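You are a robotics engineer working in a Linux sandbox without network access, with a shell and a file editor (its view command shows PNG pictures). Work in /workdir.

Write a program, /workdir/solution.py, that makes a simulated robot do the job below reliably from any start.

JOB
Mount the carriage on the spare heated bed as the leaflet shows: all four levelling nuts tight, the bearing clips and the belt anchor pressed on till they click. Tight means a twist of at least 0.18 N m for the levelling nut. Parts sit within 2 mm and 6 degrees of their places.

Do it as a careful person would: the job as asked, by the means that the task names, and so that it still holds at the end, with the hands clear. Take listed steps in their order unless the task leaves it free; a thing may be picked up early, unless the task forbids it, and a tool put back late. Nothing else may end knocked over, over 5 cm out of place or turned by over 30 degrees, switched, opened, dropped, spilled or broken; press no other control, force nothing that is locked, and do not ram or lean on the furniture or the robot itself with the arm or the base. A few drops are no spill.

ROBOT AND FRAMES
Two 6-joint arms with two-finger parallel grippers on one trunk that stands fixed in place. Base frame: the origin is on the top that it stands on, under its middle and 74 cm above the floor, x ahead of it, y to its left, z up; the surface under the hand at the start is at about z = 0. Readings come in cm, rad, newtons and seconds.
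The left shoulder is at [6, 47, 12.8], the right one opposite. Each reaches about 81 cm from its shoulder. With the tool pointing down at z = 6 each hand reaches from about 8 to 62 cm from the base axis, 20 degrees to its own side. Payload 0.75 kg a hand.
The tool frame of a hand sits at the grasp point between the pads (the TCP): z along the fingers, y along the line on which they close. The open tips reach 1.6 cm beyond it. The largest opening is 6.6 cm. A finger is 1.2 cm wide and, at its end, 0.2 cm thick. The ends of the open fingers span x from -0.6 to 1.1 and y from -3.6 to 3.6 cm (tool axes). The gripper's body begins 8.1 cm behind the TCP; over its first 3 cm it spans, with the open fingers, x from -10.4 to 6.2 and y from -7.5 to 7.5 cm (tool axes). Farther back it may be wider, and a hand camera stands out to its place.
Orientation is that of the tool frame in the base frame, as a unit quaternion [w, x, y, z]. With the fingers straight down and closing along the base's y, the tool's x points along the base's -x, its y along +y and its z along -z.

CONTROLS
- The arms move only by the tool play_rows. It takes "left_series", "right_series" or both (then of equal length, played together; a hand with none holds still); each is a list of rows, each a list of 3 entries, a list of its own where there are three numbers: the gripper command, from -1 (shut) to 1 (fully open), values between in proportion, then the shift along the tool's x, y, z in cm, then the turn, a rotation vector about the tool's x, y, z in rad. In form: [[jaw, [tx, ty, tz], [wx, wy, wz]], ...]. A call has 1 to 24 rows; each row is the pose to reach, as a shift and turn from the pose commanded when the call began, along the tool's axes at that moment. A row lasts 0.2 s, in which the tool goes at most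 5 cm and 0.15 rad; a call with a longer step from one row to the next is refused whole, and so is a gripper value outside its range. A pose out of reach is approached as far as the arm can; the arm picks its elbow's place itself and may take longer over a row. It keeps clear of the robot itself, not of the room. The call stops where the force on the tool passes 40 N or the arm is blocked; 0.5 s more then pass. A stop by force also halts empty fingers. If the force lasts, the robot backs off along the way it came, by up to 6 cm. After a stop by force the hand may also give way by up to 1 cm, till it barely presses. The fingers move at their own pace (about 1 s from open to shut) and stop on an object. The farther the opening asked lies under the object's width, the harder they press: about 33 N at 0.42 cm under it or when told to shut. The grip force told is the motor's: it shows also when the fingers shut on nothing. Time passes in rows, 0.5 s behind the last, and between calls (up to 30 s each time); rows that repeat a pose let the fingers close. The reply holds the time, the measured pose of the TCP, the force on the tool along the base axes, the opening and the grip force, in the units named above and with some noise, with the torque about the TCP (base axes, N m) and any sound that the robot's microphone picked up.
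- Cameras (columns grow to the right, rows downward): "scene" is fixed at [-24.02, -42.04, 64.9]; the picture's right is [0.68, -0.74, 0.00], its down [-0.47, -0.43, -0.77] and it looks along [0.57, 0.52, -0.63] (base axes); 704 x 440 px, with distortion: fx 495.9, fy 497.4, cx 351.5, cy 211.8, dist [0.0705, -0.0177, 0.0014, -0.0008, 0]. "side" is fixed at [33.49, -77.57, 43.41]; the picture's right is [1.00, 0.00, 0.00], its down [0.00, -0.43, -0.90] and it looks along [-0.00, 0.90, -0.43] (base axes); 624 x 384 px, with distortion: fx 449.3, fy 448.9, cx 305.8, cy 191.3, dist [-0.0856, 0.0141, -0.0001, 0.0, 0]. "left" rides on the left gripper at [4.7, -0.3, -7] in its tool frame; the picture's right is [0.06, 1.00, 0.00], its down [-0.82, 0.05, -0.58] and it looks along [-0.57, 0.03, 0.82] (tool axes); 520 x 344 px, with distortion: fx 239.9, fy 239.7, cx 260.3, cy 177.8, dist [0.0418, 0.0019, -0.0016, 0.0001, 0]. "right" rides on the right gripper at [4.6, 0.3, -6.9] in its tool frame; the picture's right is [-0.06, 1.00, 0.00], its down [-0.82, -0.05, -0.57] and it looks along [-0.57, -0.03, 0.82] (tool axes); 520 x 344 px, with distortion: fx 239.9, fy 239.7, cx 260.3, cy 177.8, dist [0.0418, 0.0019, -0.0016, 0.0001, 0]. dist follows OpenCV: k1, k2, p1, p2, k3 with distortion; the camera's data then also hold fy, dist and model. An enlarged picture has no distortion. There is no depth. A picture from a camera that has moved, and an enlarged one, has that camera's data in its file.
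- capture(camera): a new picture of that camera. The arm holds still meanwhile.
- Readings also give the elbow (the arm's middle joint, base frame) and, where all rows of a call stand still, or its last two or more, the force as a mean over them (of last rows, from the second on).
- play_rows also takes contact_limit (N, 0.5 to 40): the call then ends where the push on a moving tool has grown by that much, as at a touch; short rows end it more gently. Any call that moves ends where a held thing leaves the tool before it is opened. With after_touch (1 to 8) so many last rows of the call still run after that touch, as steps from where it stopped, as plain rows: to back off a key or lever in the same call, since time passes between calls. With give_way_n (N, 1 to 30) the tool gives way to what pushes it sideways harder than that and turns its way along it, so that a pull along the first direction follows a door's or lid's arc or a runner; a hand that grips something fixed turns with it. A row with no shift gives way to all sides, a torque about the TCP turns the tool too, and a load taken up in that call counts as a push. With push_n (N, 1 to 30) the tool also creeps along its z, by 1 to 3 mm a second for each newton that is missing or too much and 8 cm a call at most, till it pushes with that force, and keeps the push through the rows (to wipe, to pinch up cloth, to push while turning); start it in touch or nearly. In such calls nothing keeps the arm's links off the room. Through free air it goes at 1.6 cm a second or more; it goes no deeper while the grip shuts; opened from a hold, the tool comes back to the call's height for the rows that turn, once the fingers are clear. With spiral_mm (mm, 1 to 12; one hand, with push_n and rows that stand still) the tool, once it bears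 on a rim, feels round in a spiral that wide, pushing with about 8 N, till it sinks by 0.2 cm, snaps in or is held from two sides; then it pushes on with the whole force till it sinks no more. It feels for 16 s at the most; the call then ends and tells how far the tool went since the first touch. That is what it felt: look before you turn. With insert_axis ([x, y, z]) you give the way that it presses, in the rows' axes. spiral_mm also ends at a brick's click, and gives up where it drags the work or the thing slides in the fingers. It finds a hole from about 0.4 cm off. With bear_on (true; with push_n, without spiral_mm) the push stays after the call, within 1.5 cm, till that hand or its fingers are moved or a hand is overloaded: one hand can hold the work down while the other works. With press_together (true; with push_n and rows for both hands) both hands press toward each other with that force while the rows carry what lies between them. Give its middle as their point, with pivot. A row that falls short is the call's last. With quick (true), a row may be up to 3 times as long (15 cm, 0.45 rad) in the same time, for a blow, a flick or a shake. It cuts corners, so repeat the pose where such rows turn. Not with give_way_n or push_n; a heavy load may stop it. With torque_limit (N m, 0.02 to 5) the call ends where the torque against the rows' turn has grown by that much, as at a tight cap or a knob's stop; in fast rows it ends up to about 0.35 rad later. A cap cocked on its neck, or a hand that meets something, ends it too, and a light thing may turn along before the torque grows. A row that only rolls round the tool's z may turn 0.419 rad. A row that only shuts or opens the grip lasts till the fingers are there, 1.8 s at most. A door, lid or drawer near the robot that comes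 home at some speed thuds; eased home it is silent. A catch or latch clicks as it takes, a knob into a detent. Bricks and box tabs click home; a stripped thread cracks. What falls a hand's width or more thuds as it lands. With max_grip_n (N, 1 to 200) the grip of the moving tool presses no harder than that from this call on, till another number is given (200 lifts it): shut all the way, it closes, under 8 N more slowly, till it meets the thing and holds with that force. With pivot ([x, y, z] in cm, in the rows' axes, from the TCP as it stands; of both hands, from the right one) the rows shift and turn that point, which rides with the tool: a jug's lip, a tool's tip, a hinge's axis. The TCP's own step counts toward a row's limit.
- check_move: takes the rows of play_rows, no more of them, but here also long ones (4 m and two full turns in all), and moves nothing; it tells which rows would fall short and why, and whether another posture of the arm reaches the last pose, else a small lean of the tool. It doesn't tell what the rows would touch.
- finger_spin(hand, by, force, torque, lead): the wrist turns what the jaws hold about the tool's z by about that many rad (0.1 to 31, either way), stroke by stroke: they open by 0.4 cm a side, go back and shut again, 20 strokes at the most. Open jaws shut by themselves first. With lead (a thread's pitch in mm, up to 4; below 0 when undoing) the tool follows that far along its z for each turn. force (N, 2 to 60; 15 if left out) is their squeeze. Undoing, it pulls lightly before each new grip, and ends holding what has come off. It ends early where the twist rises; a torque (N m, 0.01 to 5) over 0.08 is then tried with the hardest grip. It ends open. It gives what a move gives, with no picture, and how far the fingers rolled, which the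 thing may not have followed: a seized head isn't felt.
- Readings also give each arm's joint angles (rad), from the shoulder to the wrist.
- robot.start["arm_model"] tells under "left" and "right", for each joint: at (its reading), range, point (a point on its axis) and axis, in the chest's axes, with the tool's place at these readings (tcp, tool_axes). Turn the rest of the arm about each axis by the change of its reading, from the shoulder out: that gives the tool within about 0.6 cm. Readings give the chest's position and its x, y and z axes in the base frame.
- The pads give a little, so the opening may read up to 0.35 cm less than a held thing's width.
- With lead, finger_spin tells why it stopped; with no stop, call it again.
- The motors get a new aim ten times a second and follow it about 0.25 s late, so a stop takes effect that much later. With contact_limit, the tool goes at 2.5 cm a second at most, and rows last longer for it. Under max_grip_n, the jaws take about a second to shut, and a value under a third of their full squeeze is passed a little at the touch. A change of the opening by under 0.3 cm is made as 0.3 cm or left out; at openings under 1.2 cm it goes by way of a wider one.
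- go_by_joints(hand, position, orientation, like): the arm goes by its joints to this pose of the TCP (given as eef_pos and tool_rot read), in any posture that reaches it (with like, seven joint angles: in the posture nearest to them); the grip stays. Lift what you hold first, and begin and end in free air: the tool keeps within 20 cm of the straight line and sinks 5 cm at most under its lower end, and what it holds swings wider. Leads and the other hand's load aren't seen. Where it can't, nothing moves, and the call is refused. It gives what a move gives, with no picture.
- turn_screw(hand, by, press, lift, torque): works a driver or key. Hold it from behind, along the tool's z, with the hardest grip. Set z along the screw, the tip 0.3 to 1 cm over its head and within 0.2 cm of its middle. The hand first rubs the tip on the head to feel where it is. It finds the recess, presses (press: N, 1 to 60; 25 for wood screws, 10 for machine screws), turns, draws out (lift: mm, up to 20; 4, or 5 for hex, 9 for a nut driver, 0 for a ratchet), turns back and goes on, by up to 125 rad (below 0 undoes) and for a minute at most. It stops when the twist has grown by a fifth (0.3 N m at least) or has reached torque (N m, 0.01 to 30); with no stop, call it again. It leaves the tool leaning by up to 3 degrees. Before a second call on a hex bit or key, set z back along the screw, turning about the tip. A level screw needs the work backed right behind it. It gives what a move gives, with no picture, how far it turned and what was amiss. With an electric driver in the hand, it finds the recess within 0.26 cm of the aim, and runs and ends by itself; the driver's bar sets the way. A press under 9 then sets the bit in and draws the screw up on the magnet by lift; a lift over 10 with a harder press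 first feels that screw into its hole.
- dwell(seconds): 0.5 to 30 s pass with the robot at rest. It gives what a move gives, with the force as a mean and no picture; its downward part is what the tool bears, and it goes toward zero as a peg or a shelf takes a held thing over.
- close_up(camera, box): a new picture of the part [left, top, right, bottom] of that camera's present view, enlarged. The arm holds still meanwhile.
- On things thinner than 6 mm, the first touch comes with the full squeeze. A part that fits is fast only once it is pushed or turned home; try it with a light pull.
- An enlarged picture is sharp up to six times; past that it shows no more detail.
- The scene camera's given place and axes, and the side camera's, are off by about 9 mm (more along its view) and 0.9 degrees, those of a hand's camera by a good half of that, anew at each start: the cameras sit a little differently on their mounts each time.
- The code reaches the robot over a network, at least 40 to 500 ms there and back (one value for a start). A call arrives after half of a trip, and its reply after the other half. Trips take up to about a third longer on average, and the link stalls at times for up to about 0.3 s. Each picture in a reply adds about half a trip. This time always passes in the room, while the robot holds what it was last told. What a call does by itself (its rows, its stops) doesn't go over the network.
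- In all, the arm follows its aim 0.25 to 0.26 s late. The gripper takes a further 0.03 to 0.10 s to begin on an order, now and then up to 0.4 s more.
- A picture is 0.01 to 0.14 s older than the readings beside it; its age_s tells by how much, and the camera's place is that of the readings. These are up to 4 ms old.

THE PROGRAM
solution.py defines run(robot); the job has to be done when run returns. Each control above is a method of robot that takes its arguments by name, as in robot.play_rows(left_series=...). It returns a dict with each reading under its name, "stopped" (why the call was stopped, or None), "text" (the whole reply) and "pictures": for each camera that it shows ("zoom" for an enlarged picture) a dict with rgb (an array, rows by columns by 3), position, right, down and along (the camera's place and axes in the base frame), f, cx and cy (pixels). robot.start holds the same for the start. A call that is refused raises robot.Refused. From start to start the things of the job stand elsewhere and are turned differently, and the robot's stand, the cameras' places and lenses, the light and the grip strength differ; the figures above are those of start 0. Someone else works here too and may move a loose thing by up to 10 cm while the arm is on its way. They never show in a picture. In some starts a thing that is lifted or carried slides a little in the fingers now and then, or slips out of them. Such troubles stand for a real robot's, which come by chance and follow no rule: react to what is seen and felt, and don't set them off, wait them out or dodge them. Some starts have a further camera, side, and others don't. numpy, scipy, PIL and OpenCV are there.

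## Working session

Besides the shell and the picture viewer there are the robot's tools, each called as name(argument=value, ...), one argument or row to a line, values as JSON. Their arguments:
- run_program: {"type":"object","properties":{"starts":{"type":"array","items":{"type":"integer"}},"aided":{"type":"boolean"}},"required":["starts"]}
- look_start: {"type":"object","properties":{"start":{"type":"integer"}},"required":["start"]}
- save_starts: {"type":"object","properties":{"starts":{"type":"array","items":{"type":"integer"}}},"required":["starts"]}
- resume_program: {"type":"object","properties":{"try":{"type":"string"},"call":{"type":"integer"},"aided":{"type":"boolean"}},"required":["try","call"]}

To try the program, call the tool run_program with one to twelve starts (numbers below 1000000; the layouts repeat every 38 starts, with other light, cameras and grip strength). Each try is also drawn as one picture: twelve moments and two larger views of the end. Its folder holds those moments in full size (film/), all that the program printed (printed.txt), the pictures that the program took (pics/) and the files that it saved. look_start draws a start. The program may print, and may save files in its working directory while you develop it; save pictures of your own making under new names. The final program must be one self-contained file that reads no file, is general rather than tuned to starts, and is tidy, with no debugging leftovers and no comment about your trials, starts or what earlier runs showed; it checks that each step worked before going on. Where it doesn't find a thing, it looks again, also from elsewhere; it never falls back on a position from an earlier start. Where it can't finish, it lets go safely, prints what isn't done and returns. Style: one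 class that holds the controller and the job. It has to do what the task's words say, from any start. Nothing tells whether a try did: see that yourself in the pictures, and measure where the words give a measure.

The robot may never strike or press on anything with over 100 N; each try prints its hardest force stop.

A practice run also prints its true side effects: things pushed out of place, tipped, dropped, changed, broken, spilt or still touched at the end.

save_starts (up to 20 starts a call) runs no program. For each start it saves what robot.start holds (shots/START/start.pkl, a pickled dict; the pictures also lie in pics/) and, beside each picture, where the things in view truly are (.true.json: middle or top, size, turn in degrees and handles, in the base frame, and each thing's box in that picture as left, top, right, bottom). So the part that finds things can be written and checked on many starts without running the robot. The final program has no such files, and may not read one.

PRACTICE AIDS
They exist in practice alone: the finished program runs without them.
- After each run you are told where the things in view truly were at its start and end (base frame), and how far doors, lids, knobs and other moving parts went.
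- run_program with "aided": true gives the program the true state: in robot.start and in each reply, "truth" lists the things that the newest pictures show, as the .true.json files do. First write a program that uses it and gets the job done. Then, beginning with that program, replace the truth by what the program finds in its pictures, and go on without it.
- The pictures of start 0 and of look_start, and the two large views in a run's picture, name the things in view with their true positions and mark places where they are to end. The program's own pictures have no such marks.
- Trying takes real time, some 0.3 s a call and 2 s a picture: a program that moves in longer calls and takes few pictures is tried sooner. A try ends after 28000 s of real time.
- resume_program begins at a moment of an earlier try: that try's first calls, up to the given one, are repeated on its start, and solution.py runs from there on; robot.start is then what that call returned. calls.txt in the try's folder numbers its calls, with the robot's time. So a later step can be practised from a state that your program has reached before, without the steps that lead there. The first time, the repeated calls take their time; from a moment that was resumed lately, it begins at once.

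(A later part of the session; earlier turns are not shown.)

```bash
cd /workdir; cat src/g_place.py
```

```text
    def engage(self, hand, seat):
        """Brings the held part into the mouth of its seat. Gives the seat's pose, or None if it doesn't go in."""
        held = self.arms[hand].held
        kind = KINDS[held.kind]
        place = self.best_turn(hand, held.kind, held.offset, self.bed @ seat)
        if place is None:
            return None
        seat, level = inv(self.bed) @ place, kind.entry
        if held.rest is CARRIAGE:
            self.carry_level(hand, place @ shift(z=level + 2))
        else:
            self.travel(hand, place @ shift(z=level + 2.2) @ inv(held.offset))
        work = self.gauge(hand, self.bed, (1,))
        self.hover(hand, work @ seat @ shift(z=level) @ inv(held.offset), 0.8)
        work = self.gauge(hand, work)
        # The odds of where the seat truly is, as seen from where the pictures put it. Each miss lowers them there.
        offsets = np.array(list(product(np.arange(-0.4, 0.41, 0.02), repeat=2)))
        odds = (1 + (length(offsets) / 0.12) ** 2) ** -1.5
        for _ in range(14):
            place = work @ seat @ shift(*offsets[odds.argmax()])
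            self.trim(hand, held.offset, place @ shift(z=level), 0.04, 0.1 if held.rest.round else 0.005)
            height = self.feel_down(hand, held.offset, place[2, 3] + kind.inside - 0.12) + kind.inside - 0.12
            self.say('stop %.2f' % height, offsets[odds.argmax()], self.tool(hand)[:3, :3].T @ ((self.tool(hand) @ held.offset)[:3, 3] - (work @ seat)[:3, 3]))
            if height < kind.inside:
                return work @ seat
            landed = (inv(work @ seat) @ self.tool(hand) @ held.offset)[:2, 3]
            play = kind.play[::-1] if height > kind.entry + 0.1 else kind.play
            odds *= 1 - 0.8 * np.exp(-length((offsets - landed) / play) ** 2)
            level = min(height, kind.entry + 0.3)
            self.sink(hand, -0.55)
            self.relax(hand)
            work = self.gauge(hand, work)
        return None

    def snap_on(self, hand):
        """Presses the held part harder and harder. Tells whether it has clicked home."""
        for force in (10, 16, 22, 27, 31, 34):
            reply = self.press(hand, force)
            self.say('press', force, (self.tool(hand) @ self.arms[hand].held.offset)[:3, 3], reply[hand + '_wrist_force'], reply.get('heard'))
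            if any(sound in str(reply.get("heard")) for sound in ("snap", "click")):
                return True
        return False

    def carry_level(self, hand, goal):
        """Takes the carriage to a pose over the bed, turning it only where its corners have room."""
        offset = self.arms[hand].held.offset
        start = self.tool(hand) @ offset
        if self.tool("right")[1, 3] > -42:
            self.park("right")
        for x, y in (start[:2, 3], (goal[0, 3], start[1, 3]), goal[:2, 3]):
            self.line(hand, shift(x, y, goal[2, 3] + 1.5) @ turn(Z, heading(start)) @ inv(offset))
        self.swing(hand, self.solve(hand, shift(z=1.5) @ goal @ inv(offset)))
        self.line(hand, goal @ inv(offset), speed=6)

    def level_tips(self, hand, low, high):
        """Brings the open fingertips between two heights."""
        for _ in range(4):
            height = apply(self.tool(hand), TIP)[2]
            if low < height < high:
                return
            if height > high:
                self.feel_down(hand, shift(*TIP), high - 0.15, 0.15)
            else:
                self.sink(hand, height - high)
            self.relax(hand)

    def grip_nut(self, hand, place):
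        """Takes a new hold of a nut on its stud, with the wrist wound back. Tells whether it has the nut."""
        self.set_jaws(hand, NUT_OPENING)
        self.level_tips(hand, place[2, 3] + 0.3, place[2, 3] + 0.7)
        self.roll(hand, -ROLL)
        self.set_jaws(hand, 0)
        return 2.9 < self.width(hand) < 3.6

    def screw_down(self, hand, place, seated=False):
        """Turns a nut down its stud, stroke by stroke. Tells whether it has taken the full twist."""
        for _ in range(16):
            if not self.grip_nut(hand, place):
                return False
            if seated and self.tighten(hand):
                return True
            reply = self.roll(hand, ROLL, torque_limit=0.12)
            seated = "torque" in (reply["stopped"] or "")
            self.say('stroke', seated, apply(self.tool(hand), (0, 0, 1.6)) - place[:3, 3], self.joints(hand)[5].round(2), self.width(hand), reply[hand + '_wrist_torque'])
        return False

    def tighten(self, hand):
        """Turns a gripped nut on in small steps. Tells whether its twist has reached TWIST."""
        torques = []
        for angle in np.arange(0.12, 1.6, 0.12):
            self.roll(hand, angle - ROLL, 0.07)
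            torque = self.send(hand, [self.arms[hand].command] * 4)[hand + "_wrist_torque"][2]
            torques.append((torque, round(1000 * abs(self.joints(hand)[5] - self.arms[hand].command[5]))))
            if torque > TWIST:
                self.say('tight', torques)
                return True
        self.say('not tight', torques)
        return False

    def check_nut(self, seat):
        """Tries a mounted nut again, since its neighbours may have eased it."""
        nut = next(part for part in self.mounted if part.kind == "nut" and part.pose is seat)
        grips = [(self.best_grip(hand, Record(pose=self.bed @ seat), self.grips("nut", nut.rest, True), ()), hand) for hand in SIDE]
        grip, hand = min((option for option in grips if option[0]), key=lambda option: option[0].cost)
        self.arms[hand].opening = NUT_OPENING
        self.travel(hand, self.bed @ seat @ shift(z=3) @ grip.tool)
        place = self.sight(hand, nut)
        place = self.bed @ seat if place is None else place
        tool = shift(*place[:2, 3] - apply(self.bed, seat[:3, 3])[:2], 0.2) @ self.bed @ seat @ grip.tool
        self.hover(hand, tool, 0.9)
        self.trim(hand, shift(*TIP), tool @ shift(*TIP), 0.07, 0.1)
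        tight = self.screw_down(hand, self.bed @ seat, True)
        self.let_go(hand)
        if not tight:
            raise RuntimeError("a nut does not get tight")

    def sight(self, hand, part):
        """Where a picture shows a mounted part, or None if it is not on its seat."""
        seat = self.bed @ part.pose
        view = self.look(hand, seat[:3, 3], 1 if part.rest is CARRIAGE else 2)
        others = [solid for other in self.mounted if other is not part for solid in moved(inv(part.pose) @ other.pose, other.rest.solids)]
        body = shape(part.rest.solids, others + moved(inv(part.pose), SOLIDS["bed"]))
        fit = track_shape(view, body, seat, (0.3, 0.3, 0.1, 0.02, 0.02, 0.03), (14, 8, 4, 2))
        self.say('sight', part.kind, '%.2f/%d' % (fit.score, fit.count), untwist(inv(seat) @ fit.pose) * [1, 1, 1, 57, 57, 57])
        return fit.pose if fit.score > 0.7 * KINDS[part.kind].score and length(fit.pose[:3, 3] - seat[:3, 3]) < 0.6 else None

    def fit_part(self, hand, seat):
        """Puts the held part in its seat and makes it fast. Tells whether that has worked."""
        held = self.arms[hand].held
        place = self.engage(hand, seat)
        if place is None:
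            raise RuntimeError(f"a {held.kind} would not go in")
        done = True
        if held.kind in ("spacer", "carriage"):
            self.line(hand, place @ shift(z=0.5) @ inv(held.offset), speed=4)
        if held.kind in ("carriage", "nut"):
            self.say('down', self.feel_down(hand, held.offset, place[2, 3] - 0.3) - 0.3)
        if held.kind in ("clip", "anchor"):
            done = self.snap_on(hand)
        self.relax(hand)
        if held.kind == "nut":
            self.arms[hand].held = None
            done = self.screw_down(hand, place)
        self.let_go(hand)
        part = Record(kind=held.kind, rest=held.rest, pose=seat)
        self.say('== fitted', held.kind, done, self.sight(hand, part) is not None)
        self.mounted.append(part)
        return True

    # ---- the job

    def mount_part(self, kind, seat):
        for _ in range(5):
            try:
                if self.fit_part(self.fetch(kind, seat), seat):
                    return
            except InterruptedError as slip:
                self.say('SLIP', slip)
                hand = next(hand for hand, arm in self.arms.items() if arm.held)
                part = Record(kind=kind, pose=self.tool(hand) @ self.arms[hand].held.offset)
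                self.let_go(hand)
                self.look_for(hand, part)
        raise RuntimeError(f"a {kind} could not be fitted")

    def prepare(self):
        """Calibrates both arms and finds the parts."""
        for hand in SIDE:
            self.resync(hand)
        for hand in SIDE:
            self.park(hand)
        self.find_bed()
        views = []
        for hand in SIDE:
            self.calibrate(hand)
            self.adjust()
            views += self.survey(hand)
            if hand == "left":
                self.find_carriage()
        self.take_stock(views)
        self.say(self.bed[:3, 3], [(p.kind[:2], *p.pose[:2, 3].round(1).tolist()) for p in self.parts])

    def work(self):
        """Does the whole job, or as much of it as can be done, and ends with the hands clear."""
        try:
            self.prepare()
            for kind, seats in STEPS.items():
                for seat in seats:
                    self.mount_part(kind, seat)
                if kind == "nut":
                    for seat in seats:
                        self.check_nut(seat)
        except RuntimeError as trouble:
            missing = {kind: len(seats) - sum(part.kind == kind for part in self.mounted) for kind, seats in STEPS.items()}
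            print(f"Not done: {trouble}. Still to be mounted:", {kind: count for kind, count in missing.items() if count})
        for hand in SIDE:
            self.park(hand)
```

```bash
cd /workdir; cat src/e_find.py src/f_handle.py
```

```text
    # ---- finding the parts

    def notice(self, view):
        """Brings the list of loose parts up to date with a picture."""
        seen = []
        for kind in RESTS:
            for border in patches(view, kind):
                found = guesses(view, border, kind, 0) if stands_alone(view, border) else []
                if found and found[0].share > 0.5 and self.on_table(found[0].pose[:3, 3]):
                    part = next(guess for guess in found if guess.rest is RESTS[kind][0])
                    part.range = length(part.pose[:3, 3] - view.pose[:3, 3])
                    seen += [part] * int(part.range < 48)
        for part in seen:
            same = [old for old in self.parts if old.kind == part.kind and length(old.pose[:2, 3] - part.pose[:2, 3]) < 1.5]
            if not same:
                self.parts.append(part)
            elif part.range < same[0].range:
                vars(same[0]).update(vars(part))
        return seen

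    def on_table(self, place):
        on_bed = (np.abs(apply(inv(self.bed), place)[:2]) < (12.5, 10)).all()
        return not on_bed and place[0] < np.interp(place[1], GRID, self.far_edge) + 1 and length(place[:2] - self.bed[:2, 3]) < 58

    def survey(self, hand):
        """Looks over a hand's half of the table."""
        views = []
        if hand == "right":
            y = self.bed[1, 3] - 27
            stops = [(x, y, 0) for x in (4, 15, 26, 37, 48)]
        else:
            y = self.bed[1, 3] + 12
            stops = [(x, y, 0) for x in (50, 39, 28)] + [(25, y, 2.4), (14, y - 8, 2.4)]
        for x, y, spin in stops:
            point = np.array([x, y, 0])
            tool = self.viewpoint(hand, point, 23, spin)
            if tool is not None:
                self.travel(hand, tool)
                views.append(self.look(hand))
        return views

    def find_carriage(self):
        """Looks over the left of the table until the carriage is seen."""
        self.parts = [part for part in self.parts if part.kind != "carriage"]
        for x, y in ((27, 42), (20, 44), (36, 42), (26, 32), (40, 30)):
            point = np.array([x, y, 0])
            self.travel("left", self.viewpoint("left", point, 26, 0))
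            view = self.look("left")
            part = Record(kind="carriage", rest=CARRIAGE, pose=rough_carriage(view))
            if self.refit(view, part):
                self.parts.append(part)
                return part
        raise RuntimeError("the carriage was not found")

    def look_for(self, hand, part):
        """Looks round the place of a part that is no longer there, from several sides if need be."""
        self.parts = [other for other in self.parts if other is not part]
        if part.kind == "carriage":
            self.find_carriage()
            return
        known, start = len([other for other in self.parts if other.kind == part.kind]), heading(self.tool(hand) @ DOWN)
        for spin in start + np.array([0, 1.6, -1.6, 3.1]):
            tool = self.viewpoint(hand, apply(shift(*part.pose[:2, 3]) @ turn(Z, spin), (-5, 0, 0)), 21, spin)
            if tool is not None:
                self.travel(hand, tool)
                self.notice(self.look(hand))
            if len([other for other in self.parts if other.kind == part.kind]) > known:
                return

    def survey_table(self):
        """Makes the list of loose parts anew."""
        views = [view for hand in SIDE for view in self.survey(hand)]
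        self.take_stock(views)

    def take_stock(self, views):
        self.far_edge, self.bare = far_edge(views, self.bed[0, 3] + 13), bare_table(views)
        self.parts = [part for part in self.parts if part.kind == "carriage"]
        for view in views:
            self.notice(view)

    # ---- choosing grips

    def blocks(self, besides=None):
        """What stands on the table, as frames with their half sides and heights."""
        out = [(self.bed, (12.4, 9.9), 0.3)] + [(self.bed @ shift(x, y), (0.8, 0.8), STUD_HEIGHT) for x, y in STUDS]
        for frame, parts in ((np.eye(4), self.parts), (self.bed, self.mounted)):
            out += [(frame @ part.pose, (11.1, 8.6) if part.rest is CARRIAGE else part.rest.size[:2] / 2, part.rest.size[2])
                    for part in parts if part is not besides]
        return out

    @staticmethod
    def grips(name, rest, fitting):
        """Ways to hold a part, the best first, each with the tool's pose in the part's frame."""
        kind, grips = KINDS[name], []
        spins = np.arange(0, 360, 15) if rest.round else kind.spins if fitting else (0, 90, 180, 270)
        for lean, spin in product(kind.leans if fitting else LEANS, spins):
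            tool = (shift(z=kind.height + 0.5 * abs(np.sin(lean * DEG))) @ turn(Z, spin * DEG) @ turn(Y, lean * DEG)
                    @ DOWN @ shift(-kind.pad, 0, -TIP[2]))
            grips.append(Record(tool=tool, width=rest.size[0 if spin % 180 == 90 else 1], style=(lean, 0 if rest.round else spin),
                                cost=abs(lean) / 10 + (spin not in kind.spins) * (not rest.round)))
        return grips

    def seat_grips(self, hand, kind, seat):
        """The fitting grips with which a hand can bring a part to a seat."""
        grips, costs = self.grips(kind, CARRIAGE if kind == "carriage" else RESTS[kind][0], True), {}
        for grip in grips:
            if grip.style not in costs:
                place = self.best_turn(hand, kind, inv(grip.tool), self.bed @ seat)
                costs[grip.style] = np.inf if place is None else self.effort(hand, place @ grip.tool)
            grip.cost += costs[grip.style]
        return [grip for grip in grips if np.isfinite(grip.cost)]

    def reaches(self, hand, tool, opening, blocks=()):
        """Whether a hand can come down to a pose with room to spare."""
        above = shift(z=4) @ tool
        return (self.solve(hand, tool) is not None and self.solve(hand, above) is not None
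                and self.clearance(tool, opening, blocks) > 0.2 and self.clearance(above, opening) > 0.2)

    def effort(self, hand, tool):
        """Prefers a wrist near the middle of its range and an arm that isn't stretched."""
        joints = self.solve(hand, tool)
        return 0.2 * abs(joints[5]) + 0.5 * abs(joints[3]) + 4 * max(0, 0.7 - joints[2])

    def best_grip(self, hand, part, grips, blocks=None):
        """Of some grips, the one that is easiest where the part lies, or None."""
        blocks = self.blocks(part) if blocks is None else blocks
        near = [block for block in blocks if length(block[0][:2, 3] - part.pose[:2, 3]) < 12 + max(block[1])]
        best = None
        for grip in grips:
            tool, opening = part.pose @ grip.tool, grip.width + JAW_GAP
            if (best is None or grip.cost < best.cost) and self.reaches(hand, tool, opening, near):
                cost = grip.cost + self.effort(hand, tool) + 2 * max(0, 0.7 - self.clearance(tool, opening, near))
                if best is None or cost < best.cost:
                    best = Record(tool=grip.tool, width=grip.width, cost=cost)
        return best

    def best_turn(self, hand, kind, offset, place):
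        """Of the equal ways to set a held part at a place, the one that is easiest for the hand, or None."""
        ways = [place @ turn(Z, angle) for angle in KINDS[kind].turns]
        ways = [way for way in ways if self.reaches(hand, way @ shift(z=max(0, KINDS[kind].entry - 2)) @ inv(offset), 4)]
        return min(ways, key=lambda way: self.effort(hand, way @ inv(offset)), default=None)

    # ---- picking up

    def set_jaws(self, hand, opening, **limits):
        arm = self.arms[hand]
        arm.opening = opening
        return self.send(hand, [arm.command] * 2, **limits)

    def refit(self, view, part):
        """Fits a loose part closely in a picture. Tells whether it is there."""
        if part.kind == "carriage":
            fit = track_shape(view, part.rest.body, part.pose, (1, 1, 0.4, 0.08, 0.08, 0.1), (14, 10, 6, 4, 3, 2))
            found = fit.score > KINDS[part.kind].score and fit.count > 70
            part.pose = fit.pose if found else part.pose
            return found
        starts = [part.pose]
        if part.kind == "bearing":
            start, strength = find_rings(view, part.pose, 1.2, np.arange(0, 180, 5) * DEG)
            starts = [start] * int(strength > 0.15)
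        else:
            for border in patches(view, part.kind):
                starts += [guess.pose for guess in guesses(view, border, part.kind, part.pose[2, 3])
                           if guess.rest is part.rest and length(guess.pose[:2, 3] - part.pose[:2, 3]) < 2]
        fits = [track_shape(view, part.rest.body, start, (0.5, 0.5, 0.07, 0.004, 0.004, 0.3), (10, 6, 3, 2)) for start in starts]
        best = max(fits, key=lambda fit: fit.count, default=None)
        if best is None or best.score < KINDS[part.kind].score or best.count < 20:
            return False
        part.pose = shift(*best.pose[:3, 3]) @ turn(Z, heading(best.pose))
        if part.rest.round:
            part.pose = shift(*best.pose[:3, 3])
        elif (inv(part.pose) @ starts[0])[0, 0] < 0 and part.kind != "bearing":
            part.pose = part.pose @ turn(Z, np.pi)
        return True

    def pick(self, hand, part, grips):
        """Takes a loose part with one of some grips. Tells whether the hand holds it."""
        def find_again():
            return self.refit(self.look(hand, part.pose[:3, 3], 1 if part.rest is CARRIAGE else 2.5), part)

        arm, grip = self.arms[hand], self.best_grip(hand, part, grips)
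        arm.opening = min(FULL_OPENING, grip.width + JAW_GAP)
        self.travel(hand, shift(z=4) @ part.pose @ grip.tool)
        if not find_again():
            self.look_for(hand, part)
            return False
        grip = self.best_grip(hand, part, grips)
        if grip is None:
            return False
        tool, before = part.pose @ grip.tool, part.pose
        arm.opening = min(FULL_OPENING, grip.width + JAW_GAP)
        if length(untwist(inv(self.tool(hand)) @ tool)[3:]) > 0.5:
            self.swing(hand, self.solve(hand, shift(z=4) @ tool))
        self.line(hand, shift(z=part.rest.size[2] - KINDS[part.kind].height + 0.7) @ tool)
        if not find_again():
            self.look_for(hand, part)
            return False
        change = shift(*part.pose[:3, 3] - before[:3, 3])
        tool = change @ tool if part.rest.round else part.pose @ grip.tool
        self.hover(hand, tool, 0.8)
        self.trim(hand, shift(*TIP), tool @ shift(*TIP), 0.12, 0.03)
        self.level_tips(hand, apply(tool, TIP)[2] - 0.15, apply(tool, TIP)[2] + 0.22)
        offset = inv(self.tool(hand)) @ part.pose
        self.set_jaws(hand, 0)
        if abs(self.width(hand) - grip.width) > 0.45:
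            self.say('missed', self.width(hand))
            self.let_go(hand)
            return False
        self.parts = [other for other in self.parts if other is not part]
        arm.held = Record(kind=part.kind, rest=part.rest, width=self.width(hand), offset=shift(y=-offset[1, 3]) @ offset)
        self.say('picked', part.kind, part.pose[:3, 3], offset[:3, 3], self.width(hand))
        self.line(hand, shift(z=3) @ self.tool(hand), speed=6)
        return True

    def let_go(self, hand):
        self.arms[hand].held = None
        self.set_jaws(hand, self.width(hand) + 1)
        self.line(hand, shift(z=4) @ self.tool(hand), speed=8)

    def free_spots(self):
        """Places on the bare table with room round them, those between the two arms first."""
        bare = cv2.erode(self.bare.astype(np.uint8), np.ones((5, 5)))
        spots = np.array([(x, y, 0) for x in range(12, 50, 2) for y in range(-24, 40, 2) if bare[x + 90, y + 90]])
        for frame, half, _ in self.blocks():
            spots = spots[length(np.maximum(np.abs(apply(inv(frame), spots)[:, :2]) - half, 0)) > 4]
        return spots[np.argsort(length(spots - (18, 0, 0)))]

    def best_spot(self, hand, kind, offset, takers):
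        """Where a hand can put down a part so that one of the takers' grips gets it from there, or None."""
        options = []
        for spot, angle in product(self.free_spots()[:60], np.arange(0, 360, 30) * DEG):
            part = Record(pose=shift(*spot) @ turn(Z, angle))
            if self.reaches(hand, part.pose @ inv(offset), 4.5, self.blocks()):
                grips = [self.best_grip(taker, part, grips) for taker, grips in takers.items()]
                options += [(grip.cost + self.effort(hand, part.pose @ inv(offset)), part.pose) for grip in grips if grip]
            if len(options) > 15:
                break
        return min(options, key=lambda option: option[0])[1] if options else None

    def put_down(self, hand, place):
        held = self.arms[hand].held
        self.travel(hand, shift(z=3) @ place @ inv(held.offset))
        self.hover(hand, place @ inv(held.offset), 0.7)
        self.feel_down(hand, held.offset, -0.2)
        self.relax(hand)
        place = self.tool(hand) @ held.offset
        self.parts.append(Record(kind=held.kind, rest=held.rest, range=0, pose=shift(*place[:2, 3]) @ turn(Z, heading(place))))
        self.let_go(hand)

    def fetch(self, kind, seat):
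        """Gets a part into a hand that can bring it to a seat, by way of the table if need be. Gives that hand."""
        def easiest(grips_of):
            options = [(self.best_grip(hand, part, grips_of(hand, part)), hand, part)
                       for hand, part in product(SIDE, self.parts) if part.kind == kind]
            options = [(grip.cost + (hand == "left"), hand, part) for grip, hand, part in options if grip]
            return min(options, key=lambda option: option[0])[1:] if options else (None, None)

        takers = {hand: self.seat_grips(hand, kind, seat) for hand in SIDE}
        for _ in range(12):
            hand, part = easiest(lambda hand, part: takers[hand])
            if hand:
                if self.pick(hand, part, takers[hand]):
                    return hand
                continue
            hand, part = easiest(lambda hand, part: self.grips(kind, part.rest, False))
            if hand is None:
                self.survey_table()
            elif self.pick(hand, part, self.grips(kind, part.rest, False)):
                place = self.best_spot(hand, kind, self.arms[hand].held.offset, takers)
                self.put_down(hand, part.pose if place is None else place)
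        raise RuntimeError(f"no {kind} could be picked up")

    # ---- guiding a part home

    def see_held(self, hand, view):
        """Measures how the held part sits in the fingers, and hides it in the picture."""
        held = self.arms[hand].held
        fit = track_shape(view, held.rest.body, view.tool @ held.offset, (0.15, 0.15, 0.1, 0.03, 0.03, 0.05), (14, 8, 4, 2))
        if fit.score > KINDS[held.kind].score:
            held.offset = inv(view.tool) @ fit.pose
        view.free = view.free & ~silhouette(view, view.tool @ held.offset, held.rest.hulls, 4)
        return fit

    def work_shape(self, kind):
        """What guides a kind of part to its seat, before all else that is mounted so far, in the bed's frame."""
        guides, backdrop = list(SOLIDS["bed"]), list(SOLIDS["nest"])
        if kind in ("bearing", "clip", "anchor"):
            guides, backdrop = [], guides + backdrop
        for part in self.mounted:
            solids = [solid for solid in moved(part.pose, part.rest.solids) if solid[2] not in ("hole", "wood")]
            guiding = part.kind == "spacer" if kind == "carriage" else part.kind == "carriage"
            (guides if guiding else backdrop).extend(solids)
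        return shape(guides, backdrop)

    def gauge(self, hand, work, zooms=(1, 2.5)):
        """Sees the held part and the work in the same pictures. Gives the work's pose as this hand sees it."""
        held = self.arms[hand].held
        prior, spread = self.bed, np.array((0.2, 0.2, 0.02, 0.002, 0.002, 0.006) if held.kind == "spacer" else (0.3, 0.3, 0.2, 0.01, 0.01, 0.01))
        for zoom in (1,) if held.rest is CARRIAGE else zooms:
            view = self.look(hand, (self.tool(hand) @ held.offset)[:3, 3], zoom)
            seen = self.see_held(hand, view)
            fit = track_shape(view, self.work_shape(held.kind), prior, spread, (10, 6, 3, 2), work)
            self.say('gauge %.2f %.2f/%d' % (seen.score, fit.score, fit.count), untwist(inv(self.bed) @ fit.pose) * [1, 1, 1, 57, 57, 57], held.offset[:3, 3], held.offset[2, :2] * 57)
            if fit.score > 0.5:
                work, prior, spread = fit.pose, fit.pose, spread / 10
        return work
```

```bash
cd /workdir; cat src/b_shapes.py
```

```text
# --------------------------------------------------------------------------------- shapes

COLOURS = {"wood": (190, 135, 85), "nest": (225, 175, 105), "bed": (190, 40, 55), "black": (50, 48, 48),
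           "steel": (170, 165, 160), "hole": (35, 20, 15), "spacer": (125, 48, 35), "nut": (235, 200, 50),
           "clip": (230, 105, 25), "anchor": (55, 85, 190), "bearing": (175, 170, 160)}
MATERIALS = list(COLOURS)
# Each material's stretch of (log red/green, log blue/green), counted from the colour of the table.
CHROMA = {"wood": [(-0.03, 0.04), (0.03, -0.11)], "bed": [(0.3, 0.42), (1.3, 0.55)],
          "spacer": [(0.36, 0.1), (0.62, -0.14)], "nut": [(-0.2, -0.5), (-0.05, -1.6)],
          "clip": [(0.16, -0.15), (0.5, -1.0)], "anchor": [(-0.35, 0.8), (-0.9, 1.25)],
          "bearing": [(-0.16, 0.2), (-0.3, 0.42)]}
HUES = list(CHROMA)


def box(xs, ys, zs, material):
    """A solid is a convex prism: its base polygon, the way to its other end, and its material."""
    (x0, x1), (y0, y1) = sorted(xs), sorted(ys)
    base = [(x0, y0, zs[0]), (x1, y0, zs[0]), (x1, y1, zs[0]), (x0, y1, zs[0])]
    return np.array(base, float), np.array([0, 0, zs[1] - zs[0]], float), material


def cylinder(x, y, radius, zs, material, sides=24):
    angles = (np.arange(sides) + 0.5) * 2 * np.pi / sides
    radius *= 1 + (np.pi / sides) ** 2 / 3
    base = np.c_[x + radius * np.cos(angles), y + radius * np.sin(angles), np.full(sides, zs[0])]
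    return base, np.array([0, 0, zs[1] - zs[0]], float), material


def moved(frame, solids):
    return [(apply(frame, base), frame[:3, :3] @ way, material) for base, way, material in solids]


def nest_solids():
    """The nest in which the bed lies loose, from the middle of the bed's top; x runs along the long side."""
    solids = [box((-12.47, 12.47), (-9.97, 9.97), (-1.05, -0.3), "nest")]
    for a, b in CORNERS:
        solids += [cylinder(11.8 * a, 9.3 * b, 0.4, (-0.3, -0.25), "steel", 16),
                   box((6.03 * a, 9.47 * a), (8.57 * b, 9.77 * b), (-0.3, 0.25), "nest"),
                   box((11.07 * a, 12.27 * a), (4.03 * b, 6.97 * b), (-0.3, 0.25), "nest")]
    return solids


def carriage_solids():
    """The carriage, from the middle of its plate's top. Of its steel parts only the tops show: their sides mirror."""
    plate = (-0.4, 0)
    solids = [box((-4, 4), (-1.4, 1.4), plate, "black"), box((-0.79, 0.79), (-0.49, 0.49), (0.8, 0.88), "steel")]
    for a in (-1, 1):
        solids += [box((-11.1, 11.1), (6.4 * a, 8.6 * a), plate, "black"),
                   box((3.5 * a, 6.9 * a), (-7, 7), plate, "black")]
    for (x, y), a in product(CRADLES, (-1, 1)):
        solids += [box((x + 0.81 * a, x + 1.09 * a), (y - 1.19, y + 1.19), (0.74, 0.78), "steel"),
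                   box((x - 1.08, x + 1.08), (y + 1.26 * a, y + 1.49 * a), (0.3, 0.34), "steel")]
        solids += [box((x + 1.15 * a, x + 1.47 * a), (y + 0.88 * b, y + 1.2 * b), (0.48, 0.52), "steel") for b in (-1, 1)]
    return solids


def bearing_solids():
    solids = [cylinder(0, 0, 0.75, (-1.17, 1.17), "bearing"), cylinder(0, 0, 0.55, (-1.2, 1.2), "hole", 16)]
    solids += [cylinder(0, 0, 0.755, (z - 0.06, z + 0.06), "hole") for z in (-RING, RING)]
    return moved(shift(z=0.75) @ turn(X, np.pi / 2), solids)


BED_HEIGHT, STUD_HEIGHT, RING = 1.1, 3.6, 0.8
STUDS = [(10 * a, 7.5 * b) for a, b in CORNERS]
CRADLES = [(5.2 * a, 3.4 * b) for a, b in CORNERS]
# The small parts are drawn from the middle of their underside, as they sit in the assembly.
SOLIDS = {
    "nest": nest_solids(),
    "bed": [box((-10.97, 10.97), (-8.47, 8.47), (-0.3, 0), "bed")]
    + [cylinder(x, y, 0.2, (0, STUD_HEIGHT - 0.2), "steel", 12) for x, y in STUDS],
    "carriage": carriage_solids(),
    "spacer": [cylinder(0, 0, 0.8, (0.05, 1.75), "spacer"), cylinder(0, 0, 0.225, (0, 1.77), "hole", 16)],
    "nut": [cylinder(0, 0, 1.68, (0.01, 0.99), "nut"), cylinder(0, 0, 0.39, (0.005, 0.995), "wood", 16),
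            cylinder(0, 0, 0.235, (0, 1), "hole", 16)],
    "bearing": bearing_solids(),
    "clip": [box((-1.44, 1.44), (-0.8, 0.8), (1.6, 1.88), "clip")]
    + [box((1.15 * a, 1.44 * a), (-0.8, 0.8), (0, 1.6), "clip") for a in (-1, 1)],
    "anchor": [box((-1.24, 1.24), (-0.94, 0.94), (0, 1.48), "anchor")]
    + [box((0.165 * a, 1.24 * a), (-0.94, 0.94), (1.48, 2.18), "anchor") for a in (-1, 1)],
}


def shape(solids, backdrop=()):
    """Faces and edges of some solids. Those of the backdrop only hide them or lie behind them."""
    every = list(solids) + list(backdrop)
    faces = max(len(base) for base, _, _ in every) + 2
    normals, offsets = np.zeros((len(every), faces, 3)), np.ones((len(every), faces))
    starts, ends, owners, middles = [], [], [], []
    for k, (base, way, _) in enumerate(every):
        n, following, middle = len(base), np.roll(base, -1, 0), base.mean(0) + way / 2
        outward = unit(np.r_[np.cross(following - base, way), [-way, way]])
        anchors = np.r_[base, [base[0], base[0] + way]]
        outward *= np.sign(((anchors - middle) * outward).sum(1))[:, None]
        normals[k, :n + 2], offsets[k, :n + 2] = outward, (outward * anchors).sum(1)
        middles.append(middle)
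        if k < len(solids):
            i = np.arange(n)
            starts += [base, base + way, base]
            ends += [following, following + way, base + way]
            owners += [np.c_[np.full(n, k), i, other] for other in (np.full(n, n), np.full(n, n + 1), (i - 1) % n)]
    return Record(normals=normals, offsets=offsets, starts=np.concatenate(starts), ends=np.concatenate(ends),
                  owners=np.concatenate(owners), middles=np.array(middles),
                  materials=np.array([MATERIALS.index(solid[2]) for solid in every] + [0]))


def cast(body, eye, points):
    """The solid (-1 for none) that the ray to each point meets first, and the shade of that face."""
    rays = (points - eye).astype(np.float32)
    slope = (rays @ body.normals.reshape(-1, 3).T.astype(np.float32)).reshape(len(rays), *body.offsets.shape)
    slope[slope == 0] = 1e-9
    depth = (body.offsets - body.normals @ eye).astype(np.float32) / slope
    entries = np.where(slope < 0, depth, 0)
    near, far = entries.max(2), np.where(slope > 0, depth, 1e9).min(2)
    near = np.where((near > 0) & (near < far), near, np.inf)
    solid, ray = near.argmin(1), np.arange(len(rays))
    hit = np.isfinite(near[ray, solid])
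    upward = body.normals[solid, entries[ray, solid].argmax(1), 2]
    return np.where(hit, solid, -1), np.where(hit, 0.55 + 0.45 * np.clip(upward, 0, 1), 1)


def subset(record, chosen):
    return Record(**{name: values[chosen] for name, values in vars(record).items()})


def corners_of(solids):
    return np.concatenate([np.r_[base, base + way] for base, way, _ in solids])


def resting(kind, rotation):
    """A way for a part to lie: its pose over the point of the floor under its middle."""
    corners = apply(rotation, corners_of(SOLIDS[kind]))
    low, high = corners.min(0), corners.max(0)
    frame = shift(*-(low + high)[:2] / 2, -low[2]) @ rotation
    solids = moved(frame, SOLIDS[kind])
    return Record(frame=frame, size=high - low, round=abs(np.diff(high - low)[0]) < 0.02,
                  body=shape(solids), solids=solids,
                  hulls=[corners_of([solid]) for solid in solids if solid[2] != "hole"])


UPRIGHT, ON_SIDE, ON_END, ON_HEAD = np.eye(4), turn(X, np.pi / 2), turn(Y, np.pi / 2), turn(X, np.pi)
RESTS = {kind: [resting(kind, rotation) for rotation in rotations] for kind, rotations in {
    "spacer": (UPRIGHT, ON_SIDE), "nut": (UPRIGHT,), "bearing": (UPRIGHT, ON_SIDE),
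    "clip": (UPRIGHT, ON_SIDE, ON_END, ON_HEAD), "anchor": (UPRIGHT, ON_SIDE, ON_END, ON_HEAD)}.items()}
# The carriage is held by its post, so that is the size which a grip has to reckon with.
CARRIAGE = Record(frame=UPRIGHT, size=np.array([1.6, 1, 0.9]), round=False, body=shape(SOLIDS["carriage"]),
                  solids=SOLIDS["carriage"], hulls=[corners_of([solid]) for solid in SOLIDS["carriage"]])
```

```bash
cd /workdir; cat src/c_vision.py
```

```text
# --------------------------------------------------------------------------------- vision

FINGER_EDGE = np.array([(1.8, 2.08, -3), (0.85, 0.12, 1.6), (0.85, 0, 1.6), (-0.16, 0, 1.6), (-1.8, 0.45, -3)])
FINGER_HULLS = [np.r_[FINGER_EDGE, [(-3, 0.8, -6.5), (2.4, 3.3, -6), (-2, 4, -6)]],
                np.array(list(product((-2, 2.3), (0.7, 5), (-3.3, -6))))]
GRID = np.arange(-90.0, 91)


def make_view(picture, wood):
    axes = np.array([picture["right"], picture["down"], picture["along"]], float).T
    image = picture["rgb"].astype(np.float32)
    lens = picture.get("dist")
    return Record(image=image, wood=wood, free=np.ones(image.shape[:2], np.uint8),
                  focal=np.array([picture["f"], picture.get("fy", picture["f"])]),
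                  centre=np.array([picture["cx"], picture["cy"]]),
                  lens=np.zeros(5) if lens is None else np.array(lens, float),
                  pose=pose(Rotation.from_matrix(axes).as_matrix(), picture["position"]))


def project(view, frame, points):
    """Pixels of points that are given in a frame."""
    seen = apply(inv(view.pose) @ frame, points)
    x, y = np.moveaxis(np.clip(seen[..., :2] / np.maximum(seen[..., 2:], 1e-3), -4, 4), -1, 0)
    k1, k2, p1, p2, k3 = view.lens
    r = np.minimum(x * x + y * y, 2)
    gain = 1 + r * (k1 + r * (k2 + r * k3))
    bent = [x * gain + 2 * p1 * x * y + p2 * (r + 2 * x * x), y * gain + p1 * (r + 2 * y * y) + 2 * p2 * x * y]
    return np.stack(bent, -1) * view.focal + view.centre


def to_level(view, pixels, height):
    """Where the rays through some pixels come down to a height; far away if they never do."""
    flat = (np.array(pixels, float) - view.centre) / view.focal
    flat = cv2.undistortPoints(flat.reshape(-1, 1, 2), np.eye(3), view.lens)[:, 0]
    rays, eye = np.c_[flat, np.ones(len(flat))] @ view.pose[:3, :3].T, view.pose[:3, 3]
    return eye + rays * ((height - eye[2]) / np.minimum(rays[:, 2:], -1e-3))


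def shows(view, pixels):
    """Which pixels lie inside the picture and are not behind the hand."""
    rows, columns = view.free.shape
    u, v = np.moveaxis(np.round(pixels).astype(int), -1, 0)
    inside = (u > 2) & (u < columns - 3) & (v > 2) & (v < rows - 3)
    return inside & (view.free[np.clip(v, 0, rows - 1), np.clip(u, 0, columns - 1)] > 0)


def sample(image, pixels):
    pixels = pixels.astype(np.float32)
    return cv2.remap(image, pixels[..., 0], pixels[..., 1], cv2.INTER_LINEAR, borderMode=cv2.BORDER_REPLICATE)


def silhouette(view, frame, hulls, margin=0):
    mask = np.zeros_like(view.free)
    for points in hulls:
        hull = cv2.convexHull(np.round(project(view, frame, points) * 16).astype(np.int32))
        cv2.fillConvexPoly(mask, hull, 1, shift=4)
    return cv2.dilate(mask, np.ones((2 * margin + 1,) * 2))


def log_chroma(colours):
    logs = np.log(colours + 6)
    return np.stack([logs[..., 0] - logs[..., 1], logs[..., 2] - logs[..., 1]], -1)


def wood_chroma(picture):
    chroma = log_chroma(picture["rgb"].astype(np.float32)).reshape(-1, 2)
    middle = np.array([0.28, -0.37])
    for radius in (0.2, 0.12, 0.12):
        near = length(chroma - middle) < radius
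        middle = np.median(chroma[near], 0) if near.mean() > 0.02 else middle
    return middle


def hue_distances(view, colours):
    """How far colours lie from each material of CHROMA."""
    chroma = (log_chroma(colours) - view.wood).astype(np.float32)[..., None, :]
    start, end = np.array(list(CHROMA.values()), np.float32).transpose(1, 0, 2)
    # A part is pale only where it shines; in the shade such a colour is wood that the part lights up.
    shade = np.clip(np.log(np.percentile(view.image[::4, ::4, 0], 75) / (colours[..., 0] + 6)), 0, 1)[..., None]
    along = ((chroma - start) * (end - start)).sum(-1) / length(end - start) ** 2
    along = np.clip(along, 0.7 * shade * np.equal(HUES, "clip"), 1 + shade * np.equal(HUES, "wood"))
    return length(chroma - start - along[..., None] * (end - start))


def hue_mask(view, name):
    """The pixels that have a material's colour."""
    if not hasattr(view, "hues"):
        distances = hue_distances(view, cv2.GaussianBlur(view.image, (0, 0), 0.8))
        view.hues = np.where(distances.min(2) < 0.3, distances.argmin(2), -1)
    return (view.hues == HUES.index(name)).astype(np.uint8) & view.free


def paper_mask(view):
    """The pixels of wide white things."""
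    wood, green = hue_mask(view, "wood") > 0, view.image[..., 1]
    white = hue_mask(view, "bearing") & (green > (1.25 * np.median(green[wood]) if wood.any() else 150))
    size = 2 * int(0.6 * view.focal[0] / view.pose[2, 3]) + 1
    white = cv2.morphologyEx(white, cv2.MORPH_CLOSE, np.ones((3, 3)))
    return cv2.dilate(cv2.morphologyEx(white, cv2.MORPH_OPEN, np.ones((size, size))), np.ones((5, 5)))


def outline(view, frame, body, spacing=5):
    """Marks, some pixels apart, on those edges of a shape that show as a clean step in colour."""
    eye = apply(inv(frame), view.pose[:3, 3])
    solid, first, second = body.owners.T
    front = body.normals @ eye > body.offsets
    crease = np.abs(body.normals[solid, first, 2] - body.normals[solid, second, 2]) > 0.7
    edges = np.flatnonzero((front[solid, first] != front[solid, second]) | (front[solid, first] & crease))
    starts, ways = body.starts[edges], body.ends[edges] - body.starts[edges]
    counts = np.ceil(length(ways) / length(starts + ways / 2 - eye) * view.focal[0] / spacing).astype(int)
    shares = np.concatenate([(np.arange(n) + 0.5) / n for n in counts])
    starts, ways, solid = (np.repeat(values, counts, 0) for values in (starts, ways, solid[edges]))
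    marks = Record(points=starts + shares[:, None] * ways, along=unit(ways), solid=solid)
    marks = subset(marks, shows(view, project(view, frame, marks.points)))
    if not len(marks.points):
        return marks
    marks.out = unit(np.cross(marks.along, marks.points - eye))
    marks.out *= np.where(((marks.points - body.middles[marks.solid]) * marks.out).sum(1) < 0, -1, 1)[:, None]
    step = 2 / view.focal[0] * length(marks.points - eye)[:, None] * marks.out
    hits, shades = zip(*[cast(body, eye, marks.points + k * step) for k in (-1, -0.1, 0.1, 1)])
    material = body.materials[np.array(hits)]
    colour = np.array(list(COLOURS.values()))[material] * np.array(shades)[..., None]
    marks.inner, marks.outer, marks.contrast = material[1], material[2], unit(colour[1] - colour[2])
    mirror = (marks.inner == MATERIALS.index("bearing")) & (marks.outer != MATERIALS.index("hole"))
    return subset(marks, (hits[1] == marks.solid) & ~mirror & (length(colour[1] - colour[2]) > 45)
                  & (length(colour[0] - colour[1]) < 30) & (length(colour[2] - colour[3]) < 30))


def find_edges(view, frame, marks, reach):
    """Looks across each mark of an outline, up to reach pixels far, for the step that it predicts."""
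    pixels = project(view, frame, marks.points)
    tangent = unit(project(view, frame, marks.points + 0.01 * marks.along) - pixels)
    normal = tangent[:, ::-1] * (1, -1)
    normal *= np.sign(((project(view, frame, marks.points + 0.01 * marks.out) - pixels) * normal).sum(1))[:, None]
    steps = np.arange(-reach - 2.5, reach + 2.51, 0.5)
    grid = pixels[:, None] + steps[:, None] * normal[:, None]
    profile = sum(sample(view.image, grid + k * tangent[:, None]) for k in (-1, 0, 1)) / 3
    change = (profile[:, 2:-6] + profile[:, 3:-5] - profile[:, 5:-3] - profile[:, 6:-2]) / 3
    strength = (change * marks.contrast[:, None]).sum(2)
    weight = np.tile(np.exp(-0.5 * (steps[4:-4] / reach) ** 2), (len(pixels), 1))
    for name in ("spacer", "nut", "clip", "anchor"):
        rim = (marks.inner == MATERIALS.index(name)) & (marks.inner != marks.outer)
        if rim.any():
            distances = hue_distances(view, profile[rim])
            lead = np.delete(distances, HUES.index(name), -1).min(-1) - distances[..., HUES.index(name)]
            member = np.clip(0.5 + lead / 0.3, 0, 1)
            strength[rim] = length(change[rim])
            weight[rim] *= np.clip(2 * (member[:, :-8] - member[:, 8:]), 0, 1)
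    before, peak, after = strength[:, :-2], strength[:, 1:-1], strength[:, 2:]
    merit = np.where((peak >= before) & (peak > after), peak * weight[:, 1:-1], 0)
    best = np.arange(len(pixels)), merit.argmax(1)
    bend = np.minimum(before[best] - 2 * peak[best] + after[best], -1e-6)
    found = pixels + (steps[5:-5][best[1]] + 0.25 * (before[best] - after[best]) / bend)[:, None] * normal
    visible = shows(view, pixels)
    edges = Record(points=marks.points, pixels=found, normal=normal, inner=marks.inner)
    return subset(edges, visible & shows(view, found) & (merit[best] > 3)), visible.sum()


def edge_errors(view, frame, edges):
    return ((project(view, frame, edges.points) - edges.pixels) * edges.normal).sum(1)


def track(view, marks_from, prior, spread, reaches=(6, 3, 2), start=None):
    """Fits a pose to a picture by its outline. The spread tells how sure the prior is, in its own axes."""
    frame, stiffness = prior if start is None else start, np.diag(1 / np.array(spread, float) ** 2)
    for reach in reaches:
        marks = marks_from(frame)
        edges, visible = find_edges(view, frame, marks, reach) if len(marks.points) else (marks, 0)
        if len(edges.points) < 6:
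            return Record(pose=prior, score=0, count=0)
        slopes = jacobian(lambda step: edge_errors(view, frame @ twist(step), edges), np.zeros(6))
        errors, step = edge_errors(view, frame, edges), np.zeros(6)
        for rounds in range(1, 7):
            scale = max(reach / 2 / rounds, 0.6)
            weights = 1 / (1 + ((errors + slopes @ step) / scale) ** 2) ** 2
            information = slopes.T @ (weights[:, None] * slopes)
            pull = slopes.T @ (weights * errors) + stiffness @ untwist(inv(prior) @ frame)
            step = -np.linalg.solve(information + stiffness, pull)
        frame = frame @ twist(step)
    count = (np.abs(edge_errors(view, frame, edges)) < max(1, view.focal[0] / 500)).sum()
    return Record(pose=frame, score=count / visible, count=count, information=information, edges=edges)


def track_shape(view, body, prior, spread, reaches=(6, 3, 2), start=None):
    return track(view, lambda frame: outline(view, frame, body), prior, spread, reaches, start)


def find_rings(view, frame, radius, angles):
    """Searches round a pose for the two dark rings of a lying bearing. Gives its pose and how well they show."""
    pixel = length(frame[:3, 3] - view.pose[:3, 3]) / view.focal[0]
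    grey = np.log(cv2.GaussianBlur(view.image.mean(2), (0, 0), 0.035 / pixel) + 10)
    steps = np.arange(-radius, radius, 0.06)
    offsets = np.array(list(product(steps, steps, [0])))
    middles = project(view, frame, offsets + (0, 0, 1.3)) - project(view, frame, np.array([0, 0, 1.3]))
    best = frame, 0
    for angle in angles:
        eye = apply(inv(frame @ turn(Z, angle)), view.pose[:3, 3])
        arc = np.arctan2(eye[0], eye[2] - 0.75) + np.linspace(-1, 1, 6)
        lines = [[(0.75 * np.sin(a), y + aside, 0.75 + 0.75 * np.cos(a)) for a in arc for y in (-RING, RING)]
                 for aside in (0, -0.15, 0.15)]
        ring, left, right = (sample(grey, middles[:, None] + line) for line in project(view, frame @ turn(Z, angle), lines))
        darker = np.clip(np.minimum(left, right) - ring, -0.1, 0.7).reshape(len(offsets), -1, 2).mean(1).min(1)
        if darker.max() > best[1]:
            best = frame @ shift(*offsets[darker.argmax()]) @ turn(Z, angle), darker.max()
    return best


def finger_marks(opening, eye):
    """The outline of the dark fingertips, as the hand's camera sees it."""
    points, along, away = [], [], []
    for side, (first, last, count, out) in product((-1, 1), ((0, 1, 14, 1), (2, 3, 6, -1), (4, 3, 14, -1))):
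        start, end = (FINGER_EDGE[[first, last]] + (0, opening / 2, 0)) * (1, side, 1)
        points += list(np.linspace(start, end, count + 2)[1:-1])
        along += [unit(end - start)] * count
        away += [(max(out, 0), side * out, max(out, 0))] * count
    points, along = np.array(points), np.array(along)
    out = unit(np.cross(along, points - eye))
    black = np.full(len(points), MATERIALS.index("black"))
    return Record(points=points, along=along, out=out * np.sign((out * away).sum(1))[:, None], inner=black,
                  outer=0 * black, contrast=np.tile(-unit(np.array([1, 0.6, 0.4])), (len(points), 1)))


def bed_rim(view):
    """Pixels on the border of the biggest red patch, save where the picture or a finger cuts it off."""
    mask = cv2.morphologyEx(hue_mask(view, "bed"), cv2.MORPH_OPEN, np.ones((3, 3)))
    count, labels, stats, _ = cv2.connectedComponentsWithStats(mask)
    if count < 2 or stats[1:, cv2.CC_STAT_AREA].max() < 500:
        return None
    patch = (labels == 1 + stats[1:, cv2.CC_STAT_AREA].argmax()).astype(np.uint8)
    cv2.fillConvexPoly(patch, cv2.convexHull(cv2.findNonZero(patch)), 1)
    rim = cv2.findContours(patch, cv2.RETR_EXTERNAL, cv2.CHAIN_APPROX_NONE)[0][0][::2, 0]
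    true = cv2.erode(view.free, np.ones((9, 9)), borderValue=0) & cv2.dilate(mask, np.ones((5, 5)))
    rim = rim[true[rim[:, 1], rim[:, 0]] > 0]
    return rim if len(rim) > 40 else None


def rough_bed(view, guess=None):
    """The bed's pose from the border of its red face, or None if that doesn't fit."""
    rim = bed_rim(view)
    if rim is None:
        return None
    points, eye = to_level(view, rim, BED_HEIGHT), view.pose[:3, 3]
    if guess is None:
        middle, sides, angle = cv2.minAreaRect(points[:, :2].astype(np.float32))
        guess = shift(*middle, BED_HEIGHT) @ turn(Z, (angle + 90 * (sides[0] < sides[1])) * DEG)

    def placed(error):
        return view.pose @ twist(error) @ inv(view.pose) @ guess

    def misses(error):
        ends = apply(inv(placed(error)), np.r_[[eye], points])
        hits = ends[0] + (ends[1:] - ends[0]) * ends[0, 2] / (ends[0, 2] - ends[1:, 2:])
        return np.r_[(np.abs(hits[:, :2]) - (11, 8.5)).max(1), error[:3] * 0.3, error[3:] * 3]

    error = np.zeros(6)
    for loss, scale in (("soft_l1", 0.5), ("cauchy", 0.2)):
        error = least_squares(misses, error, loss=loss, f_scale=scale).x
    return placed(error) if np.mean(np.abs(misses(error)[:-6]) < 0.5) > 0.6 else None


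def patches(view, kind):
    """The borders of the whole patches of a part's colour."""
    mask = hue_mask(view, kind) & ~paper_mask(view) if kind == "bearing" else hue_mask(view, kind)
    mask = cv2.morphologyEx(mask, cv2.MORPH_OPEN, np.ones((3, 3)))
    if kind == "bearing":
        mask = cv2.morphologyEx(mask, cv2.MORPH_CLOSE, np.ones((5, 5)))
    clear = cv2.erode(view.free, np.ones((3, 3)), borderValue=0)
    for border in cv2.findContours(mask, cv2.RETR_LIST, cv2.CHAIN_APPROX_NONE)[0]:
        if cv2.contourArea(border, True) < -20 and clear[border[:, 0, 1], border[:, 0, 0]].mean() > 0.93:
            yield border[:, 0]


def overlap(view, border, rest, frame):
    """Slides a part over its floor to cover a patch. Gives the pose and the share that they have in common."""
    scale, middle = 48 / np.ptp(border, axis=0).max(), border.mean(0)

    def paint(polygons):
        canvas = np.zeros((96, 96), np.uint8)
        for polygon in polygons:
            cv2.fillPoly(canvas, [np.round(((polygon - middle) * scale + 48) * 16).astype(np.int32)], 1, shift=4)
        return canvas

    def centre(canvas):
        moments = cv2.moments(canvas, True)
        return (np.array([moments["m10"], moments["m01"]]) / max(moments["m00"], 1) - 48) / scale + middle

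    patch = cv2.dilate(paint([border]), np.ones((int(scale / 2) * 2 + 1,) * 2))
    for _ in range(2):
        covered = paint([cv2.convexHull(project(view, frame, hull).astype(np.float32))[:, 0] for hull in rest.hulls])
        ends = to_level(view, [centre(patch), centre(covered)], frame[2, 3] + rest.size[2] / 2)
        frame = shift(*ends[0] - ends[1]) @ frame
    return frame, (patch & covered).sum() / (patch | covered).sum()


def guesses(view, border, kind, floor):
    """The ways in which a part could lie so as to make a patch, the likeliest first."""
    middle = to_level(view, [border.mean(0)], floor + 0.8)[0]
    depth = apply(inv(view.pose), middle)[2]
    area = (cv2.contourArea(border) + len(border) / 2) * depth ** 3 / view.focal[0] ** 2 / length(middle - view.pose[:3, 3])
    if not (5 < area < 14 if kind == "nut" else 1.3 < area < 9):
        return []
    found = []
    for rest in RESTS[kind]:
        angles = [0] if rest.round else np.arange(0, 360 if rest is RESTS["clip"][2] else 180, 12) * DEG
        fits = [overlap(view, border, rest, shift(*middle[:2], floor) @ turn(Z, angle)) for angle in angles]
        frame, share = max(fits, key=lambda fit: fit[1])
        found.append(Record(kind=kind, rest=rest, pose=frame, share=share))
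    return sorted(found, key=lambda guess: -guess.share)


def stands_alone(view, border):
    """Whether a patch is surrounded by bare table or paper."""
    ring = (border - border.mean(0)) * 1.3 + 4 * unit(border - border.mean(0)) + border.mean(0)
    u, v = np.round(ring[shows(view, ring)]).astype(int).T
    return (hue_mask(view, "wood") | paper_mask(view))[v, u].sum() > 0.55 * len(u)


def far_edge(views, nearest):
    """For each y of GRID, the x at which a leaflet stands on the table, at nearest or beyond."""
    cells = np.stack(np.broadcast_arrays(GRID[:, None], GRID, 0), -1)
    votes = np.zeros(cells.shape[:2])
    for view in views:
        pixels, green = project(view, np.eye(4), cells), view.image[..., 1]
        pale = hue_mask(view, "bearing") & (green > 0.7 * np.median(green[view.free > 0]))
        votes += shows(view, pixels) * sample(pale - 2.0 * hue_mask(view, "wood"), pixels)
    blocked = cv2.morphologyEx((votes > 0).astype(np.uint8), cv2.MORPH_CLOSE, np.ones((3, 5)))
    blocked = cv2.morphologyEx(blocked, cv2.MORPH_OPEN, np.ones((1, 9)))
    blocked[GRID < nearest], blocked[-1] = 0, 1
    return cv2.erode(GRID[blocked.argmax(0)][None] - 0.5, np.ones((1, 5)))[0]


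def rough_carriage(view):
    """The level pose in which the carriage's plate best covers the dark pixels of a picture."""
    axis, near = np.arange(-10, 80, 0.5), np.arange(-15, 15.1, 0.5)
    pixels = project(view, np.eye(4), np.stack(np.broadcast_arrays(axis[:, None], axis, 1.6), -1))
    red = cv2.GaussianBlur(view.image[..., 0], (0, 0), 1)
    dark = red < 0.4 * np.percentile(red[view.free > 0], 75)
    votes = (shows(view, pixels) * sample(2 * dark.astype(np.float32) - 1, pixels)).astype(np.float32)
    best = -np.inf, None
    for angle in np.arange(0, 180, 3) * DEG:
        x, y, _ = np.abs(apply(turn(Z, -angle), np.stack(np.broadcast_arrays(near[:, None], near, 0), -1))).transpose(2, 0, 1)
        plate = (x < 11.1) & (y < 8.6) & ((y > 6.4) | (x < 6.9) & ((x > 3.5) | (y < 1.4)))
        beside = (x < 12.6) & (y < 10.1) & ~plate
        scores = cv2.filter2D(votes, -1, plate / plate.sum() - beside / beside.sum(), borderType=cv2.BORDER_CONSTANT)
        if scores.max() > best[0]:
            i, j = np.unravel_index(scores.argmax(), scores.shape)
            best = scores.max(), shift(axis[i], axis[j], 1.6) @ turn(Z, angle)
    return best[1]


def bare_table(views):
    """The cells of GRID that the pictures show to be bare wood."""
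    cells = np.stack(np.broadcast_arrays(GRID[:, None], GRID, 0), -1)
    votes = np.zeros(cells.shape[:2])
    for view in views:
        pixels = project(view, np.eye(4), cells)
        votes += shows(view, pixels) * sample(hue_mask(view, "wood") - np.float32(0.4), pixels)
    return votes > 0
```

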